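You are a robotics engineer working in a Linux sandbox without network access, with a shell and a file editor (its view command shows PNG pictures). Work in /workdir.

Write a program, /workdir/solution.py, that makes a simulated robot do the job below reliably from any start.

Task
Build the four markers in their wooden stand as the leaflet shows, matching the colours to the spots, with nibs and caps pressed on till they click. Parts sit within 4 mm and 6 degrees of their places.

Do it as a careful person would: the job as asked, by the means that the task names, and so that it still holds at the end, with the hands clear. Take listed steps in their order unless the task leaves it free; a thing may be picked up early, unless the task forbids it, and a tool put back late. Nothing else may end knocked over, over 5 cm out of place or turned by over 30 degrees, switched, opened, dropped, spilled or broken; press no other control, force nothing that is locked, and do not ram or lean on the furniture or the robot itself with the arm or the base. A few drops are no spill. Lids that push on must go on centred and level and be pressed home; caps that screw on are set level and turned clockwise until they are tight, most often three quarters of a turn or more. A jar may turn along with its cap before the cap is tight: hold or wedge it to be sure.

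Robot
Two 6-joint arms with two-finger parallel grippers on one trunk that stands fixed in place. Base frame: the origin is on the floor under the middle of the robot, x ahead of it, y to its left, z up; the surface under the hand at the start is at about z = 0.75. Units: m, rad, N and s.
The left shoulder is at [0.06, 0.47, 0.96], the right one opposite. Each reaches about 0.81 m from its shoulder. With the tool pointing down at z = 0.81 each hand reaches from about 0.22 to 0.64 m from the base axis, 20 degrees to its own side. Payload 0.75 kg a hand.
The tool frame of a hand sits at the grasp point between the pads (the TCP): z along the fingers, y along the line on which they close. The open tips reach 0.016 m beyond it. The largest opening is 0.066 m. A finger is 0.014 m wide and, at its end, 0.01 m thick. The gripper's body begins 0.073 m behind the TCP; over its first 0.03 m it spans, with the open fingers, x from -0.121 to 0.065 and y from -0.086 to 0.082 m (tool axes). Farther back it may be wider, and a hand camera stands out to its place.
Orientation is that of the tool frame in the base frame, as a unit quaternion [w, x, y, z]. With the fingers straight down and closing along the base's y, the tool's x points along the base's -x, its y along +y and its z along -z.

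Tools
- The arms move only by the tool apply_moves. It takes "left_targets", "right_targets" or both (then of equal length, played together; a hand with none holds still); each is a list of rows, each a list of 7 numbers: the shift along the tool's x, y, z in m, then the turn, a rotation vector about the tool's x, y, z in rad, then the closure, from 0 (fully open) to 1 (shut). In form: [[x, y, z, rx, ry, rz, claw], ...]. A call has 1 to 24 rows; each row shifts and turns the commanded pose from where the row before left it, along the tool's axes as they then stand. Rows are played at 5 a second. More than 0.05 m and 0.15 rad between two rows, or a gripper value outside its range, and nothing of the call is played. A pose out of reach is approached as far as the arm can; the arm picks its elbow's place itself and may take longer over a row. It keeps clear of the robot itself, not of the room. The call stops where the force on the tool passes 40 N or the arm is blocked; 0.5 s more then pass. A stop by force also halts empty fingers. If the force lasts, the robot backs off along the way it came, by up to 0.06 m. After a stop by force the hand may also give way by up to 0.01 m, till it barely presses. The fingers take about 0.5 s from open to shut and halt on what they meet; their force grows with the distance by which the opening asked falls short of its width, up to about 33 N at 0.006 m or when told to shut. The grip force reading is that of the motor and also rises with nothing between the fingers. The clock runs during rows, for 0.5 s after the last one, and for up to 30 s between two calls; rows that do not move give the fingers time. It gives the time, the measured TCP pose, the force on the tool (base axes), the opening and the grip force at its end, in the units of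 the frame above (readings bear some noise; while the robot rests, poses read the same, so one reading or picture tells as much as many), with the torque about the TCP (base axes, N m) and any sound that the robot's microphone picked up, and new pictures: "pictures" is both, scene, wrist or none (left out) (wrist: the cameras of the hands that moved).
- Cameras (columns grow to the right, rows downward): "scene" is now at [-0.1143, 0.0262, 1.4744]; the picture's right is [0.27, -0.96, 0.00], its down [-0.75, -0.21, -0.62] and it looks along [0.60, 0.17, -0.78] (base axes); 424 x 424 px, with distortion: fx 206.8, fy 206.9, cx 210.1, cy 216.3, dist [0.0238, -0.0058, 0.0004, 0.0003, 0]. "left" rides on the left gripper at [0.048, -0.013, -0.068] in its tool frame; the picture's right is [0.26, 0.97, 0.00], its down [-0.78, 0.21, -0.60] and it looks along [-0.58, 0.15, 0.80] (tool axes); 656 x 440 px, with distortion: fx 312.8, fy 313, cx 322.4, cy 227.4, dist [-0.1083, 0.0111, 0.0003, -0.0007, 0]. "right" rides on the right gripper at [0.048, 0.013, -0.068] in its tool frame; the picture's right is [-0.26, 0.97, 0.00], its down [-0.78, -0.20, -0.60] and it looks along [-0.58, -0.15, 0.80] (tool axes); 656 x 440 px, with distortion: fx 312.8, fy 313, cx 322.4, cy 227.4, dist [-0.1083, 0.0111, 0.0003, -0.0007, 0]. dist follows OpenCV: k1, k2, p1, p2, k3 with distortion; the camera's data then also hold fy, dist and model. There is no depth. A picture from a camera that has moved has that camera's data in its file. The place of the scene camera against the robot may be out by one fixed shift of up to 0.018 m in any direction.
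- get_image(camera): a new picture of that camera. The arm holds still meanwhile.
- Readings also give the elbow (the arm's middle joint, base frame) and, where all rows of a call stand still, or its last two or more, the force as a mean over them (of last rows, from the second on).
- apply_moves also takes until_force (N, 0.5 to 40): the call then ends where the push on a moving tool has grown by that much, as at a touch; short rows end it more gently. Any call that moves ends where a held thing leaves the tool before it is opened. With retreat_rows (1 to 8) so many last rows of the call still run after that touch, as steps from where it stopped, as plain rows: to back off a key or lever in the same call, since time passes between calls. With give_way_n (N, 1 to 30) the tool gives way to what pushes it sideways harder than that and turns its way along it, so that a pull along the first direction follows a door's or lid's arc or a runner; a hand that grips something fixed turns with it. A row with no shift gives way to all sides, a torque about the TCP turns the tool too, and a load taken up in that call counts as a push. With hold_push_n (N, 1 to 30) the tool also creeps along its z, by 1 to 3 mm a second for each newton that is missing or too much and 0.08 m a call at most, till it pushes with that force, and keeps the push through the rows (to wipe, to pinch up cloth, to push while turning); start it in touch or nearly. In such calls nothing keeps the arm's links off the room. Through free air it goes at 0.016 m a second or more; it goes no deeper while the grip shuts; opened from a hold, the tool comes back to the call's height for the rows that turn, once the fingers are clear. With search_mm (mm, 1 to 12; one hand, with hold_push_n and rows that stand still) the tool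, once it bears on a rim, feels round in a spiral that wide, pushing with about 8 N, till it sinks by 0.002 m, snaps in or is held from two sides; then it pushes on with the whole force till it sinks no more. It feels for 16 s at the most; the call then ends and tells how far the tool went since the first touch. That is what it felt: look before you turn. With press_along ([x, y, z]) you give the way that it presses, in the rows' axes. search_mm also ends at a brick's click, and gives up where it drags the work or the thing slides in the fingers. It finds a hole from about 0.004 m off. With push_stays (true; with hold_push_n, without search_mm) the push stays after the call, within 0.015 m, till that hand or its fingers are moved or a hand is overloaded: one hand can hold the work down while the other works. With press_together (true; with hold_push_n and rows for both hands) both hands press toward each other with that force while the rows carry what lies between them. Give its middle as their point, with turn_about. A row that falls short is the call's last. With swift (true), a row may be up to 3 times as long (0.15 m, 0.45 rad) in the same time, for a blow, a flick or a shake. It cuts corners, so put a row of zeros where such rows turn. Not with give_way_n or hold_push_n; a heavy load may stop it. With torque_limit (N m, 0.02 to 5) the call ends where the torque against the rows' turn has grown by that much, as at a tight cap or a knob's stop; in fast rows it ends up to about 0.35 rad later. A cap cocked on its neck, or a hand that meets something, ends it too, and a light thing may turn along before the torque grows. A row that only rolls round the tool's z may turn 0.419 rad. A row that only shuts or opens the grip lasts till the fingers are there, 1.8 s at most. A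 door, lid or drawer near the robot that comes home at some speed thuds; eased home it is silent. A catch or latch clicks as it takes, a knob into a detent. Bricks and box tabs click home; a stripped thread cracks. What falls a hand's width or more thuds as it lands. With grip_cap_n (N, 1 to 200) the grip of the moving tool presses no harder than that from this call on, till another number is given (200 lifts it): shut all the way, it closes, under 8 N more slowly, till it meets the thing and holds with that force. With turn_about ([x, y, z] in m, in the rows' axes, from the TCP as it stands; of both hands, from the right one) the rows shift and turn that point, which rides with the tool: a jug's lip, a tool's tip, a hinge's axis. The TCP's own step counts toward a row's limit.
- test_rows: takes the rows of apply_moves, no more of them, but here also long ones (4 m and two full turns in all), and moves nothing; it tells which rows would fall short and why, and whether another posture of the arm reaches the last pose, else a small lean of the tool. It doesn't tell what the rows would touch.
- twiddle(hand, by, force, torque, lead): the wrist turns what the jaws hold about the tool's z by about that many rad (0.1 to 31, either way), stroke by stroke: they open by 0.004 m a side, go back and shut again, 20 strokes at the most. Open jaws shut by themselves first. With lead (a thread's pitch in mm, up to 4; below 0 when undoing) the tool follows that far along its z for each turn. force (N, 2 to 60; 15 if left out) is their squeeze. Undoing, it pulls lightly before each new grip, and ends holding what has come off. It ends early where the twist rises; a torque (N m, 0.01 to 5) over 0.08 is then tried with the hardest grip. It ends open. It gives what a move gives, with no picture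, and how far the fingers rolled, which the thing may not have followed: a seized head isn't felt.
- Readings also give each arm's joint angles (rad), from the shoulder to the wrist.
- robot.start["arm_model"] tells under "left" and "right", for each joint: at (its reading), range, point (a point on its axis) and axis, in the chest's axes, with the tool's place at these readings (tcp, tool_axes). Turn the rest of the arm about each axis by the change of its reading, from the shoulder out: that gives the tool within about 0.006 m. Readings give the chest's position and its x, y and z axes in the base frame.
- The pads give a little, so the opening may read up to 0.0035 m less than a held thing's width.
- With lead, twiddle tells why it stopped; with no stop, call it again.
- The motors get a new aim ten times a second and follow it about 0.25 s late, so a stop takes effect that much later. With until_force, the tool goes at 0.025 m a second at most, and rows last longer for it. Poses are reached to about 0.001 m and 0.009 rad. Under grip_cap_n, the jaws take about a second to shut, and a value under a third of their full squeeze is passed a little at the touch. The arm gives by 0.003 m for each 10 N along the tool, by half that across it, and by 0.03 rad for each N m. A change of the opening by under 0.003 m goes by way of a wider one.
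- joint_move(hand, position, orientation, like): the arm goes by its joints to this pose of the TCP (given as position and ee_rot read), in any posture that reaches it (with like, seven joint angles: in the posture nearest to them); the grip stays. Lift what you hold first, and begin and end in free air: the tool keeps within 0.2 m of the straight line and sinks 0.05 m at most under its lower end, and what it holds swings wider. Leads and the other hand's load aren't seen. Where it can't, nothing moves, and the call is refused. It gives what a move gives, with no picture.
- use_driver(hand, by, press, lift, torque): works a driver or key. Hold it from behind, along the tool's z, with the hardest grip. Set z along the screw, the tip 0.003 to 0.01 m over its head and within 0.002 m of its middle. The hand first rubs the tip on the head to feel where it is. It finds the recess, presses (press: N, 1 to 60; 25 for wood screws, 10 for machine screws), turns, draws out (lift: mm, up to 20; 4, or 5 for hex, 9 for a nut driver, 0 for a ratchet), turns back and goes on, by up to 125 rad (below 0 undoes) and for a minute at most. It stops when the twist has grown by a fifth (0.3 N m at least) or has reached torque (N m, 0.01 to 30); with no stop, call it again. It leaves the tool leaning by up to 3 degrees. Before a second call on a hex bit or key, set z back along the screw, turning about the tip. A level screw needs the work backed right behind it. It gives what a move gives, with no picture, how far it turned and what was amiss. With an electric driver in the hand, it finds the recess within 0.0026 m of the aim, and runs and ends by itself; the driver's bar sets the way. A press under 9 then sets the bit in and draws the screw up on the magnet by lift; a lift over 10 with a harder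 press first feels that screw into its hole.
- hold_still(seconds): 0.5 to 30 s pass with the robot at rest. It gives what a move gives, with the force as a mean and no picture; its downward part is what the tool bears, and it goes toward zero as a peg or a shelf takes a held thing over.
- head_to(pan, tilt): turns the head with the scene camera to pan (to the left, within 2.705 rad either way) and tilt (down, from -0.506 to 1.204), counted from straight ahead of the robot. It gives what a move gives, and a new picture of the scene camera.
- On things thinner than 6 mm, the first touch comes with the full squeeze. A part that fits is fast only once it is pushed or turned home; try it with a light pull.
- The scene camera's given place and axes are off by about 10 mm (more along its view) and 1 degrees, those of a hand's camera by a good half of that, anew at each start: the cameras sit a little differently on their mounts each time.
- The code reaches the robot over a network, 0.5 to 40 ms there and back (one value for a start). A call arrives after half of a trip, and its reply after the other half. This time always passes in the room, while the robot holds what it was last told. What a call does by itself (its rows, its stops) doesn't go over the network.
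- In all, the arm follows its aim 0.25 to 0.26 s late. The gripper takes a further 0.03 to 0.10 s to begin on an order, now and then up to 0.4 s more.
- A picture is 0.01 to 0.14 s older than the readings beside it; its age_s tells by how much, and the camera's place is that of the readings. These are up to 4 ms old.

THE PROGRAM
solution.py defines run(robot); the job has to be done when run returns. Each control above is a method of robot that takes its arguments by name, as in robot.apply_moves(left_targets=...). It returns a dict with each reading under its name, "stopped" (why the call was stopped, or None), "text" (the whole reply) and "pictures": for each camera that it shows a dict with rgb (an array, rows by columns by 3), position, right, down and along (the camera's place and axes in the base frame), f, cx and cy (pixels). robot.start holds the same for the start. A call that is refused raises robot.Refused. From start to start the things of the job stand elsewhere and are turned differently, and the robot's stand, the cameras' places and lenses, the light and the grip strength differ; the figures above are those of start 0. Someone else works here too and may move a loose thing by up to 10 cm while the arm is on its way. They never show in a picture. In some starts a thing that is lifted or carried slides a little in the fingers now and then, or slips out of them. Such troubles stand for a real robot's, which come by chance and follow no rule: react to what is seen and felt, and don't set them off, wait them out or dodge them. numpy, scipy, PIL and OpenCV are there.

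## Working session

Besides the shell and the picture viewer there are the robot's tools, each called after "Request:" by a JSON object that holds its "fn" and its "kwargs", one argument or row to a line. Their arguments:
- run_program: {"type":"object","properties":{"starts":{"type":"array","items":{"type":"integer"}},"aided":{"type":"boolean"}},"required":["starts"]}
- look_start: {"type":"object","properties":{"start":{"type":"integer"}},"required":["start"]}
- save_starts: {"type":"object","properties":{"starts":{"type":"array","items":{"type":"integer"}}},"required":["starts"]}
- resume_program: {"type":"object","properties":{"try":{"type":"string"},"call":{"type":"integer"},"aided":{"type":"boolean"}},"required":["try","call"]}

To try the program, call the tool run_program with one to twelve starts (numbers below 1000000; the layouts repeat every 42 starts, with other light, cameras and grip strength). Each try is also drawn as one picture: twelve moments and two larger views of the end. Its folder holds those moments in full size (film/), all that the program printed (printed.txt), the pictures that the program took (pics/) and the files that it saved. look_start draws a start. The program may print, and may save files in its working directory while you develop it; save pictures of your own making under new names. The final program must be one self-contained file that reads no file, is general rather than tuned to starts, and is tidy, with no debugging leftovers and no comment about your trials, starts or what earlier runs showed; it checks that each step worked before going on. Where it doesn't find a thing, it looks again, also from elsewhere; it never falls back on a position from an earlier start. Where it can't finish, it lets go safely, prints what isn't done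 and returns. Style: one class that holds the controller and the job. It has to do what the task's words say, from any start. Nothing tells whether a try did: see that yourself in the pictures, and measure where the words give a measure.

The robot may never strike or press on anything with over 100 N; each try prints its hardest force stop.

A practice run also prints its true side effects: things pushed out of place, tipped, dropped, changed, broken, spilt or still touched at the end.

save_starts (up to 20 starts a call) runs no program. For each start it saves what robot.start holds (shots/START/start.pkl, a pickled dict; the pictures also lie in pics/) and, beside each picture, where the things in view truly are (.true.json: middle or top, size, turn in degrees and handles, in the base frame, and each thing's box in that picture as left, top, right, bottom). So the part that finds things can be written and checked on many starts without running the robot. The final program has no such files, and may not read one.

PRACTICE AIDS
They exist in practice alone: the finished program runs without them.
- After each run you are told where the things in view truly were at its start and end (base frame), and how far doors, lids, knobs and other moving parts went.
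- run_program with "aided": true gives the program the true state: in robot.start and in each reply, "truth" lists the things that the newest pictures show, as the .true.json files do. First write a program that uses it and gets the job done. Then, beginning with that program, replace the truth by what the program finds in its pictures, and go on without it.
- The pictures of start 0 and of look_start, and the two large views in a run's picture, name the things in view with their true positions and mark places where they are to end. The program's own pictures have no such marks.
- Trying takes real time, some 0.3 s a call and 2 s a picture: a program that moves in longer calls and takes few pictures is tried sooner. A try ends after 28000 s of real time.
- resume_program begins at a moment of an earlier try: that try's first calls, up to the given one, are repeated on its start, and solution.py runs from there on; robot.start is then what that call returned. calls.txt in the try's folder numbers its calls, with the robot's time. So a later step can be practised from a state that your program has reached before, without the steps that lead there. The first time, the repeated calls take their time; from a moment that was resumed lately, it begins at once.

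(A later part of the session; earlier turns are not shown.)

```bash
cd /workdir; cat src/e_job.py; cat dev/tail.py dev/x0.py dev/rs.py dev/ld.py
```

```text
    # --------------------------------------------------------------------------------- taking stock

    def look_down(self, arm, place, yaw=0.0, tilt=0.0, distance=0.38):
        """Looks at a place on the table."""
        self.park(self.other(arm))
        self.travel(arm, self.above(arm, self.viewpoint(arm, np.r_[place[:2], TABLE], yaw, tilt, distance), 0))
        self.play(arm, [arm.command] * 2)
        return self.look(arm)

    def add_part(self, kind, colour, parent=None, base=np.eye(4), deviations=np.zeros(6)):
        part = self.add_frame(kind, parent, base, deviations, SHAPES[kind], colour)
        part.lost, part.hole, part.failures = parent is None, None, 0
        self.parts.append(part)
        self.refresh()
        return part

    def discover(self, view):
        """Searches a picture for whatever of the kit is unknown."""
        for block in (self.stand, self.rack):
            if block.lost:
                self.find(view, block)
        if not self.stand.lost and self.hole_colours is None:
            self.hole_colours = self.read_colours(view, apply(self.stand.T, SPOTS + MM * UP))
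        if not self.rack.lost and len(self.parts) == 4:
            colours = {kind: self.read_colours(view, apply(self.rack.T, [[x, y, z + 0.8 * LENGTH[kind]]
                                                                         for y in RACK_COLUMNS]))
                       for kind, (x, z) in RACK_ROWS.items()} | {"nib": [DARK] * 4}
            if all(colours.values()):
                for kind, (x, z) in RACK_ROWS.items():
                    for y, colour in zip(RACK_COLUMNS, colours[kind]):
                        self.add_part(kind, colour, self.rack, pose([x, y, z]), IN_RACK)
        if self.leaflet:
            for part in self.parts:
                if part.lost:
                    self.find(view, part)

    def kit_known(self):
        return self.hole_colours and len(self.parts) == 16 and not any(part.lost for part in self.parts)

    def survey(self):
        """Finds the kit, and learns the errors of both arms from several views of it."""
        self.stand, self.rack = (self.add_frame(kind, None, pose(), np.zeros(6), SHAPES[kind])
                                 for kind in ("stand", "rack"))
        self.stand.lost = self.rack.lost = True
        for colour in range(4):
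            self.add_part("barrel", colour)
        left, right = self.arms
        for arm in self.arms:
            self.swing(arm, joints_for(arm.side, self.above(arm, arm.T, 1.05)))
        views = []
        for x in (0.42, 0.34, 0.5, 0.38, 0.46):
            for arm, y in ((right, -0.11), (left, 0.12), (left, 0.36)):
                views.append(self.look_down(arm, [x, y], distance=0.37 if len(views) < 3 else 0.32))
                for finger in arm.fingers:
                    finger.seen = finger.seen or (self.match(views[-1], finger) or 0) >= GOOD_FIT
                self.discover(views[-1])
                if len(views) >= 2 and not (self.leaflet or self.stand.lost or self.rack.lost):
                    self.find_leaflet(views)
                if len(views) >= 3 and self.kit_known():
                    break
            if self.kit_known():
                break
        else:
            raise Setback("the kit was not found")
        barrels = np.array([apply(part.T, part.shape.middle) for part in self.parts[:4]])
        self.tray = self.add_frame("tray", None, pose([*barrels[:, :2].mean(0), TABLE]), np.zeros(6),
                                   wooden_block(55, np.ptp(barrels[:, 1]) / 2 / MM + 35, 15))
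        self.refresh()
        for arm, thing in ((right, self.rack), (left, self.stand)):
            bearing = np.arctan2(*(thing.T[:3, 3] - SHOULDER[arm.side])[1::-1])
            for swerve, tilt in ((35, 20), (-35, 20), (0, -10)):
                self.look_down(arm, thing.T[:3, 3], bearing + swerve * DEG, tilt * DEG, 0.31)

    def search(self, thing):
        """Looks for a lost thing, from where it was last seen outward."""
        last = thing.T[:3, 3].copy()
        places = sorted(product(self.rack.T[0, 3] + np.array([-0.07, 0.09]), np.arange(-0.3, 0.6, 0.17)),
                        key=lambda place: norm(place - last[:2]))
        holders = [arm for arm in self.arms if arm.held]
        for count, place in enumerate([last, last, *places]):
            arm = (holders or [self.arms[int(place[1] < 0)]])[0]
            bearing = np.arctan2(*(place[:2] - SHOULDER[arm.side][:2])[::-1])
            view = self.look_down(arm, place, bearing + (-0.5, 0.5)[count % 2], -10 * DEG, 0.34)
            if self.find(view, thing):
                return
        raise Setback(f"the {name_of(thing)} was not found")

    # ------------------------------------------------------------------------------------- the job

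    def pick(self, plan):
        arm, part = plan.arm, plan.part

        def goal(height):
            return self.above(arm, raised(part.T @ plan.grip, height), 0)

        self.park(self.other(arm))
        over = top_of(part) + 28 * MM - goal(0)[2, 3]
        self.travel(arm, goal(over + 10 * MM))
        arm.opening = plan.opening
        for height in (over, 12 * MM):
            self.drive(arm, goal(height))
            self.look(arm)
            if part.seen is False:
                part.lost = True
                raise Setback(f"the {name_of(part)} is not where it was")
        self.drive(arm, goal(0), 6 * MM)
        self.set_opening(arm, 0)
        if not -4 * MM < arm.width - 2 * RADIUS[part.kind] < 2 * MM:
            raise Setback(f"the fingers did not close on the {name_of(part)}")
        self.take_hold(arm, part)
        self.rise(arm, arm.T[2, 3] + LIFT[part.kind], 6 * MM)
        self.look(arm)

    def take_hold(self, arm, part):
        """The pads centre the part between them and turn it flat against themselves."""
        T = inv(arm.T) @ part.T
        axis = T[:3, 2] * [1, 0, 1] / norm(T[:3, 2] * [1, 0, 1])
        across = np.array([0.0, 1.0, 0.0])
        held = pose(T[:3, 3] * [1, 0, 1], np.c_[np.cross(across, axis), across, axis])
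        arm.held = part
        self.put(part, arm, held, np.zeros(6))
        M = adjoint(pose(-(axis @ held[:3, 3]) * UP)) * [0.7 * MM, 0.3 * MM, 0.7 * MM, 0.7 * DEG, 1.2 * DEG, 0.5 * DEG]
        self.covariance[np.ix_(part.slots, part.slots)] = M @ M.T

    def tool_over(self, plan, height):
        """The tool's pose that holds the part at a height over its seat."""
        T = seat_pose(plan.seat)
        spin = yaw_of(inv(T) @ plan.end @ plan.part.base)
        if plan.part.kind == "barrel":
            spin = np.round(spin / (90 * DEG)) * 90 * DEG
        return raised(T @ upright(yaw=spin), height) @ inv(plan.part.base)

    def miss(self, plan):
        """From the seat to the lower end of the part."""
        return plan.part.T[:3, 3] - seat_pose(plan.seat)[:3, 3]

    def line_up(self, plan):
        """Brings the part to just above its seat, with the other hand looking on from the side."""
        arm, part, seat = plan.arm, plan.part, plan.seat
        place, grip = seat_pose(seat), part.base
        self.park(self.other(arm))
        tallest = max([top_of(other) for other in self.parts if other.hole is not None] + [place[2, 3] + seat.entry])
        self.travel(arm, self.above(arm, self.tool_over(plan, tallest + 22 * MM - place[2, 3]), 0))
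        side = self.side_view(arm, place[:3, 3] + (seat.entry + 10 * MM) * UP, self.tool_over(plan, plan.drop))
        watchers = [arm]
        if side is not None:
            self.travel(self.other(arm), side)
            self.play(self.other(arm), [self.other(arm).command] * 2)
            watchers.append(self.other(arm))
        for count, height in enumerate((None, 12, 4, 9, 4, 9, 4)):
            if height:
                self.drive(arm, self.tool_over(plan, seat.entry + height * MM), (15 if height == 12 else 5) * MM)
            if height == 9:
                continue
            self.unsettle(part, 0.3, 0.4)
            for watcher in watchers[-1 if height == 4 else 0:]:
                self.look(watcher)
                if self.stand.seen is False and watcher is watchers[-1]:
                    self.stand.lost = True
                    raise Setback("the stand is not where it was")
            moved, slid = step_between(place, seat_pose(seat)), step_between(grip, part.base)
            if max(norm(moved[:3]), norm(slid[:3])) > 8 * MM or max(norm(moved[3:]), norm(slid[3:])) > 7 * DEG:
                raise Setback(f"the {name_of(part)} or its seat has shifted")
            if height == 4 and norm(self.miss(plan)[:2]) < 1.5 * MM:
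                break
        return watchers[-1]

    def lower(self, plan):
        """Lowers the part in steps, each of which it has to follow; nibs and caps till they click."""
        arm, part, seat = plan.arm, plan.part, plan.seat
        pressed = seat.hole is not None and part.kind in ("nib", "cap")
        end, clicks = 3 * MM if pressed else plan.drop, self.clicks
        for height in [*np.arange(seat.entry - 8 * MM, end + 4 * MM, -12 * MM), end]:
            self.drive(arm, self.tool_over(plan, height), 4 * MM, free=False)
            if self.miss(plan)[2] > height + 4.5 * MM:
                raise Setback(f"the {name_of(part)} did not go in")
        if pressed:
            for height in np.arange(-1, -30, -3) * MM:
                if self.clicks == clicks:
                    self.drive(arm, self.tool_over(plan, height), 3 * MM, free=False)
            if self.clicks == clicks:
                raise Setback(f"the {name_of(part)} did not click")

    def let_go(self, plan):
        arm, part, seat = plan.arm, plan.part, plan.seat
        spin = np.round(yaw_of(inv(seat_pose(seat)) @ part.T) / (90 * DEG)) * 90 * DEG
        if seat.hole is None:
            deviations = IN_RACK if seat.parent else spread(2, 0.1, 0.2, 3)
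        else:
            deviations = IN_STAND if part.kind == "barrel" else ON_BARREL
        arm.held, part.hole = None, seat.hole
        self.put(part, seat.parent, seat.base @ upright(yaw=spin), deviations, np.eye(3))
        self.unsettle(self.stand, 1, 0.5)
        self.set_opening(arm, 2 * RADIUS[part.kind] + 10 * MM)
        self.rise(arm, top_of(part) + 32 * MM)
        self.set_opening(arm, FULL_OPENING)

    def move(self, plan):
        """Takes a part to its seat and makes sure that it is there."""
        part = plan.part
        if part.parent is not plan.arm:
            self.pick(plan)
        watcher = self.line_up(plan)
        self.lower(plan)
        self.let_go(plan)
        self.look(watcher)
        if part.seen is False and (part.hole is None or part.kind in ("barrel", "cartridge")):
            part.lost, part.hole = True, None
            raise Setback(f"the {name_of(part)} did not stay in its place")

    def regroup(self):
        """After a setback: frees the hands and finds what has gone astray."""
        for arm in self.arms:
            if not arm.held and arm.opening == 0:
                self.set_opening(arm, arm.width + 14 * MM)
            self.rise(arm, min(arm.T[2, 3] + 60 * MM, 0.98), 6 * MM)
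            if not arm.held:
                self.set_opening(arm, FULL_OPENING)
        for thing in (self.stand, *self.parts):
            if thing.lost:
                self.search(thing)

    def build(self):
        setbacks, troubled = 0, False
        for kind in ("barrel", "cartridge", "nib", "cap"):
            while self.open_holes(kind):
                plan = None
                try:
                    if troubled:
                        self.regroup()
                    plan = self.next_move(kind)
                    self.move(plan)
                    troubled = False
                except (Setback, self.robot.Refused) as setback:
                    print(f"Setback: {setback}")
                    setbacks, troubled = setbacks + 1, True
                    if plan:
                        plan.part.failures += 1
                    if setbacks > 12:
                        raise Setback("too many setbacks") from None
        for arm in self.arms:
            self.park(arm)


def run(robot):
    builder = MarkerBuilder(robot)
    builder.survey()
    builder.build()


# ============================ development tail
import pickle, os, time, glob, traceback
np.set_printoptions(precision=1, suppress=True, linewidth=200, formatter={'float': '{:.1f}'.format})
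import sys, types
sys.modules['devmod'] = types.ModuleType('devmod'); sys.modules['devmod'].Record = Record; Record.__module__ = 'devmod'
NOTES = []
def print(*a, **k):
    import builtins
    if str(a[0]).startswith(('Setback', 'Traceback')): NOTES.append('#%d ' % CALLS[0] + str(a[0])[-110:].replace('Setback: ', ''))
    if __name__ == 'ld' or str(a[0]).startswith(('SUMMARY', 't=')): builtins.print(*a, **k)
    if __name__ != 'ld':
        with open('dev.txt', 'a') as f: builtins.print(*a, **k, file=f)
CALLS = [0]
def truth_pose(t):
    R = turn(UP * t['yaw'] * DEG)
    if t['name'].endswith('barrel') and t['tilt'] > 45: R = R @ turn([-np.pi / 2, 0, 0])
    return pose(np.array(t['centre']) - R[:, 2] * t['size'][2] / 2, R)
def draw(B, view, sc=2):
    im = cv2.resize((view.image * 255).astype(np.uint8), None, fx=sc, fy=sc, interpolation=cv2.INTER_CUBIC)
    for t in B.solids():
        if t.kind == 'palm': continue
        e = visible_edges(view, view.camera.T, t, [s for s in B.solids() if s is not view.camera.parent.palm])
        if not len(e.points): continue
        find_edges(view, e, 3); _, w, _ = edge_errors(view, inv(view.camera.T) @ t.T, e, .8)
        for p, k in zip(e.pixels, w): cv2.circle(im, tuple(int(round(x)) for x in (p + .5) * sc - .5), 1, (0, 255, 0) if k > .5 else (255, 0, 0), -1)
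    return im
class Proxy:
    def __init__(self, robot, n=0):
        self.r, self.n, self.start, self.Refused, self.truth, self.t, self.log = robot, n, robot.start, robot.Refused, {}, 0, []
    def __getattr__(self, name):
        def call(*a, **k):
            m = getattr(self.r, name)(*a, **k); self.n += 1; CALLS[0] = self.n
            self.last = m
            if m.get('truth'): self.truth = m['truth']
            self.t = m.get('t', self.t)
            self.log.append((self.n, name, k, {a: b for a, b in m.items() if a not in ('pictures', 'arm_model')}))
            extra = [l for l in m.get('text', '').split('\n') if l and not l.startswith(('t:', 'left_', 'right_', 'chest', 'head', 'left joints allow', 'right joints allow'))]
            if name != 'get_image' and (extra or m.get('stopped')): print('   #%d' % self.n, m.get('stopped'), extra)
            return m
        return call
def nm(p): return (COLOUR_NAMES[p.colour][:2] if p.colour < 4 else '') + p.kind[:4]
def truth_of(B, p):
    c = [t for t in B.robot.truth if t['name'].endswith(p.kind) and (p.colour >= 4 or t['name'].startswith(COLOUR_NAMES[p.colour]))]
    mid = apply(p.T, p.shape.middle)
    return min(c, key=lambda t: norm(t['centre'] - mid)) if c else None
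def err(B, p):
    t = truth_of(B, p)
    return '%s e%s' % (nm(p), (apply(p.T, p.shape.middle) - t['centre']) * 1000) + ' z%.0f t%s' % (t['centre'][2] * 1000 - 750 - t['size'][2] * 500, t['tilt']) if t else nm(p) + ' ?'
class Dev(MarkerBuilder):
    verbose, focus, overlay = 1, None, True
    def look(self, arm):
        T0 = arm.T.copy(); t0 = time.process_time()
        self.shares = {}
        view = super().look(arm)
        if self.overlay: cv2.imwrite('o%03d.jpg' % self.robot.n, draw(self, view)[..., ::-1])
        if self.verbose:
            f = self.focus
            print(' #%d look %s jump%s' % (self.robot.n, arm.side[0], (arm.T[:3, 3] - T0[:3, 3]) * 1000), 'miss', [nm(p) for p in self.parts if p.seen is False],
                  '' if f is None else '%s sh%s' % (err(self, f), self.shares.get(id(f))), err(self, self.stand) if not self.stand.lost else '')
        return view
    def match(self, view, thing, least=GOOD_FIT):
        s = super().match(view, thing, least)
        if hasattr(self, 'shares'): self.shares[id(thing)] = s and round(float(s), 2)
        return s
    def drive(self, arm, goal, *a, **k):
        r = super().drive(arm, goal, *a, **k)
        if self.verbose > 1:
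            print(' #%d drive miss%s rot%s F%s' % (self.robot.n, (arm.T[:3, 3] - goal[:3, 3]) * 1000, step_between(goal, arm.T)[3:] / DEG, r[arm.side + '_force']))
        return r
    def set_opening(self, arm, opening):
        r = super().set_opening(arm, opening)
        if self.verbose > 1: print(' #%d opening %.1f -> %.1f F%s' % (self.robot.n, opening * 1000, arm.width * 1000, r[arm.side + '_grasp_force']))
        return r
    def move(self, plan):
        self.focus, self.job = plan.part, plan
        self.save()
        print('MOVE #%d' % self.robot.n, nm(plan.part), plan.arm.side, 'tilt %.0f h %.0f drop %.0f hole %s merit %.2f t=%.0f' % (np.arccos(-plan.grip[2, 2]) / DEG, plan.grip[2, 3] * 1000, plan.drop * 1000, plan.seat.hole, plan.merit, self.robot.t))
        return super().move(plan)
    def lower(self, plan):
        t = truth_of(self, plan.part)
        print('  LOWER #%d est miss' % self.robot.n, self.miss(plan)[:2] * 1000)
        return super().lower(plan)
    def regroup(self):
        self.save(); print('REGROUP #%d' % self.robot.n)
        return super().regroup()
    def save(self):
        d = {k: v for k, v in self.__dict__.items() if k != 'robot'}
        pickle.dump(d, open('s%03d.pkl' % self.robot.n, 'wb'))
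def begin(robot, resume=None):
    if resume:
        B = Dev.__new__(Dev); B.__dict__.update(pickle.load(open('/workdir/runs/%s/s%03d.pkl' % resume, 'rb'))); B.robot = Proxy(robot, resume[1])
        if 'left_width' in robot.start: B.read(robot.start)
    else:
        B = Dev(Proxy(robot))
    return B
def run(robot):
    B = begin(robot, RESUME)
    try: main(B)
    except Exception: print(traceback.format_exc()[-700:])
    finally: print('SUMMARY', [l for l in NOTES]); pickle.dump(B.robot.log, open('log.pkl', 'wb')); print('t=%.0f calls=%d cpu=%.0f' % (B.robot.t, B.robot.n, time.process_time()))
RESUME=None
def main(B):
    B.survey(); print('SURVEYED t=%.0f'%B.robot.t)
    B.build()
# replays the survey pictures of runs
from ld import *
for run in sys.argv[1:]:
    R=Replay(run); B=MarkerBuilder(R); B.stand,B.rack=(B.add_frame(k,None,pose(),np.zeros(6),SHAPES[k]) for k in("stand","rack")); B.stand.lost=B.rack.lost=True
    for c in range(4): B.add_part('barrel',c)
    views=[]; out=[]
    for n,name,k,m in R.L:
        R.n=n
        if name!='get_image': B.read(m); continue
        arm=B.arms[k['camera']=='right']; v=B.look(arm); views.append(v)
        for f in arm.fingers: f.seen=f.seen or (B.match(v,f) or 0)>=GOOD_FIT
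        B.discover(v)
        if len(views)>=2 and not(B.leaflet or B.stand.lost or B.rack.lost): B.find_leaflet(views)
        out.append(''.join(nm(p)[0] for p in [B.stand,B.rack]+B.parts[:4] if p.lost)+('' if B.hole_colours else 'H')+('' if len(B.parts)>4 else 'R'))
        if B.kit_known() or len(views)>8: break
    print(run,out)
import sys,pickle,types
src=''.join(open('/workdir/src/'+f).read() for f in('a_head.py','b_filter.py','c_see.py','d_move.py','e_job.py'))+open('/workdir/dev/tail.py').read()
exec(src)
def load(run,n):
    B=Dev.__new__(Dev); B.__dict__.update(pickle.load(open('/workdir/runs/%s/s%03d.pkl'%(run,n),'rb'))); return B
def log(run): return pickle.load(open('/workdir/runs/%s/log.pkl'%run,'rb'))
import json
from PIL import Image
def pics(run):
    out=[]
    for f in sorted(glob.glob('/workdir/runs/%s/pics/*.png'%run)):
        if not os.path.basename(f).startswith('000'): out.append(f)
    return out
def loadpic(f):
    p=json.load(open(f[:-4]+'.json')); p['rgb']=np.array(Image.open(f).convert('RGB')); return p
class Replay:
    def __init__(s,run):
        s.L=log(run); s.P=dict(zip([e[0] for e in s.L if e[1]=='get_image'],pics(run))); s.truth=[]; s.n=0; s.t=0
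        s.start=[e[3] for e in s.L if 'left_width' in e[3]][0]
    def get_image(s,camera): return {'pictures':{camera:loadpic(s.P[s.n])}}
```

```bash
cd /workdir/dev; cat ../runs/019_start1/dev.txt | head -60; ls ../runs/019_start1 ../runs/019_start1/pics | head -80; time python rs.py 019_start1
```

```text
 #6 look r jump[0.0 0.0 0.0] miss []  
 #12 look l jump[0.0 0.0 0.0] miss []  
 #15 look l jump[0.0 0.0 0.0] miss []  
 #20 look r jump[0.0 0.0 0.0] miss []  
 #26 look l jump[0.0 0.0 0.0] miss []  
 #29 look l jump[-3.2 0.6 -0.0] miss []  stan e[4.1 1.2 0.0] z0 t0
 #34 look r jump[6.2 0.9 2.6] miss []  stan e[3.5 0.4 0.0] z0 t0
 #40 look l jump[0.0 -0.2 -1.5] miss []  stan e[3.8 0.5 0.0] z0 t0
 #43 look l jump[-0.6 -0.1 0.2] miss []  stan e[3.3 1.0 0.0] z0 t0
 #48 look r jump[0.7 1.6 -4.4] miss []  stan e[2.2 -0.2 0.0] z0 t0
 #54 look l jump[-0.2 0.9 -0.5] miss []  stan e[2.0 -0.1 0.0] z0 t0
 #57 look l jump[-0.2 -0.0 -0.1] miss []  stan e[1.9 0.0 0.0] z0 t0
 #62 look r jump[0.5 -0.1 0.4] miss []  stan e[2.1 0.3 0.0] z0 t0
 #68 look l jump[0.2 0.3 -0.2] miss []  stan e[2.2 0.4 0.0] z0 t0
 #71 look l jump[-0.2 -0.1 0.0] miss []  stan e[2.1 0.5 0.0] z0 t0
Traceback (most recent call last):
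  File "solution.py", line 1391, in run
    try: main(B)
         ~~~~^^^
  File "solution.py", line 1396, in main
    B.survey(); print('SURVEYED t=%.0f'%B.robot.t)
    ~~~~~~~~^^
  File "solution.py", line 1107, in survey
    raise Setback("the kit was not found")
<run_path>.Setback: the kit was not found

SUMMARY ['#71 y", line 1107, in survey\n    raise Setback("the kit was not found")\n<run_path>.the kit was not found\n']
t=85 calls=71 cpu=11
../runs/019_start1:
calls.txt
dev.txt
film
film.png
log.pkl
o006.jpg
o012.jpg
o015.jpg
o020.jpg
o026.jpg
o029.jpg
o034.jpg
o040.jpg
o043.jpg
o048.jpg
o054.jpg
o057.jpg
o062.jpg
o068.jpg
o071.jpg
pics
printed.txt
solution.py

../runs/019_start1/pics:
000_left.json
000_left.png
000_right.json
000_right.png
000_scene.json
000_scene.png
007_right.json
007_right.png
014_left.json
014_left.png
018_left.json
018_left.png
024_right.json
024_right.png
031_left.json
031_left.png
035_left.json
035_left.png
041_right.json
041_right.png
048_left.json
048_left.png
052_left.json
052_left.png
058_right.json
058_right.png
065_left.json
065_left.png
068_left.json
068_left.png
074_right.json
074_right.png
082_left.json
082_left.png
085_left.json
085_left.png
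019_start1 ['sropgbHR', 'sropgbHR', 'sropgbHR', 'sropgbHR', 'ropgbR', 'ropgbR', 'ropgbR', 'ropgbR', 'ropgbR']
real	0m5.580s
user	0m5.115s
sys	0m0.685s
```

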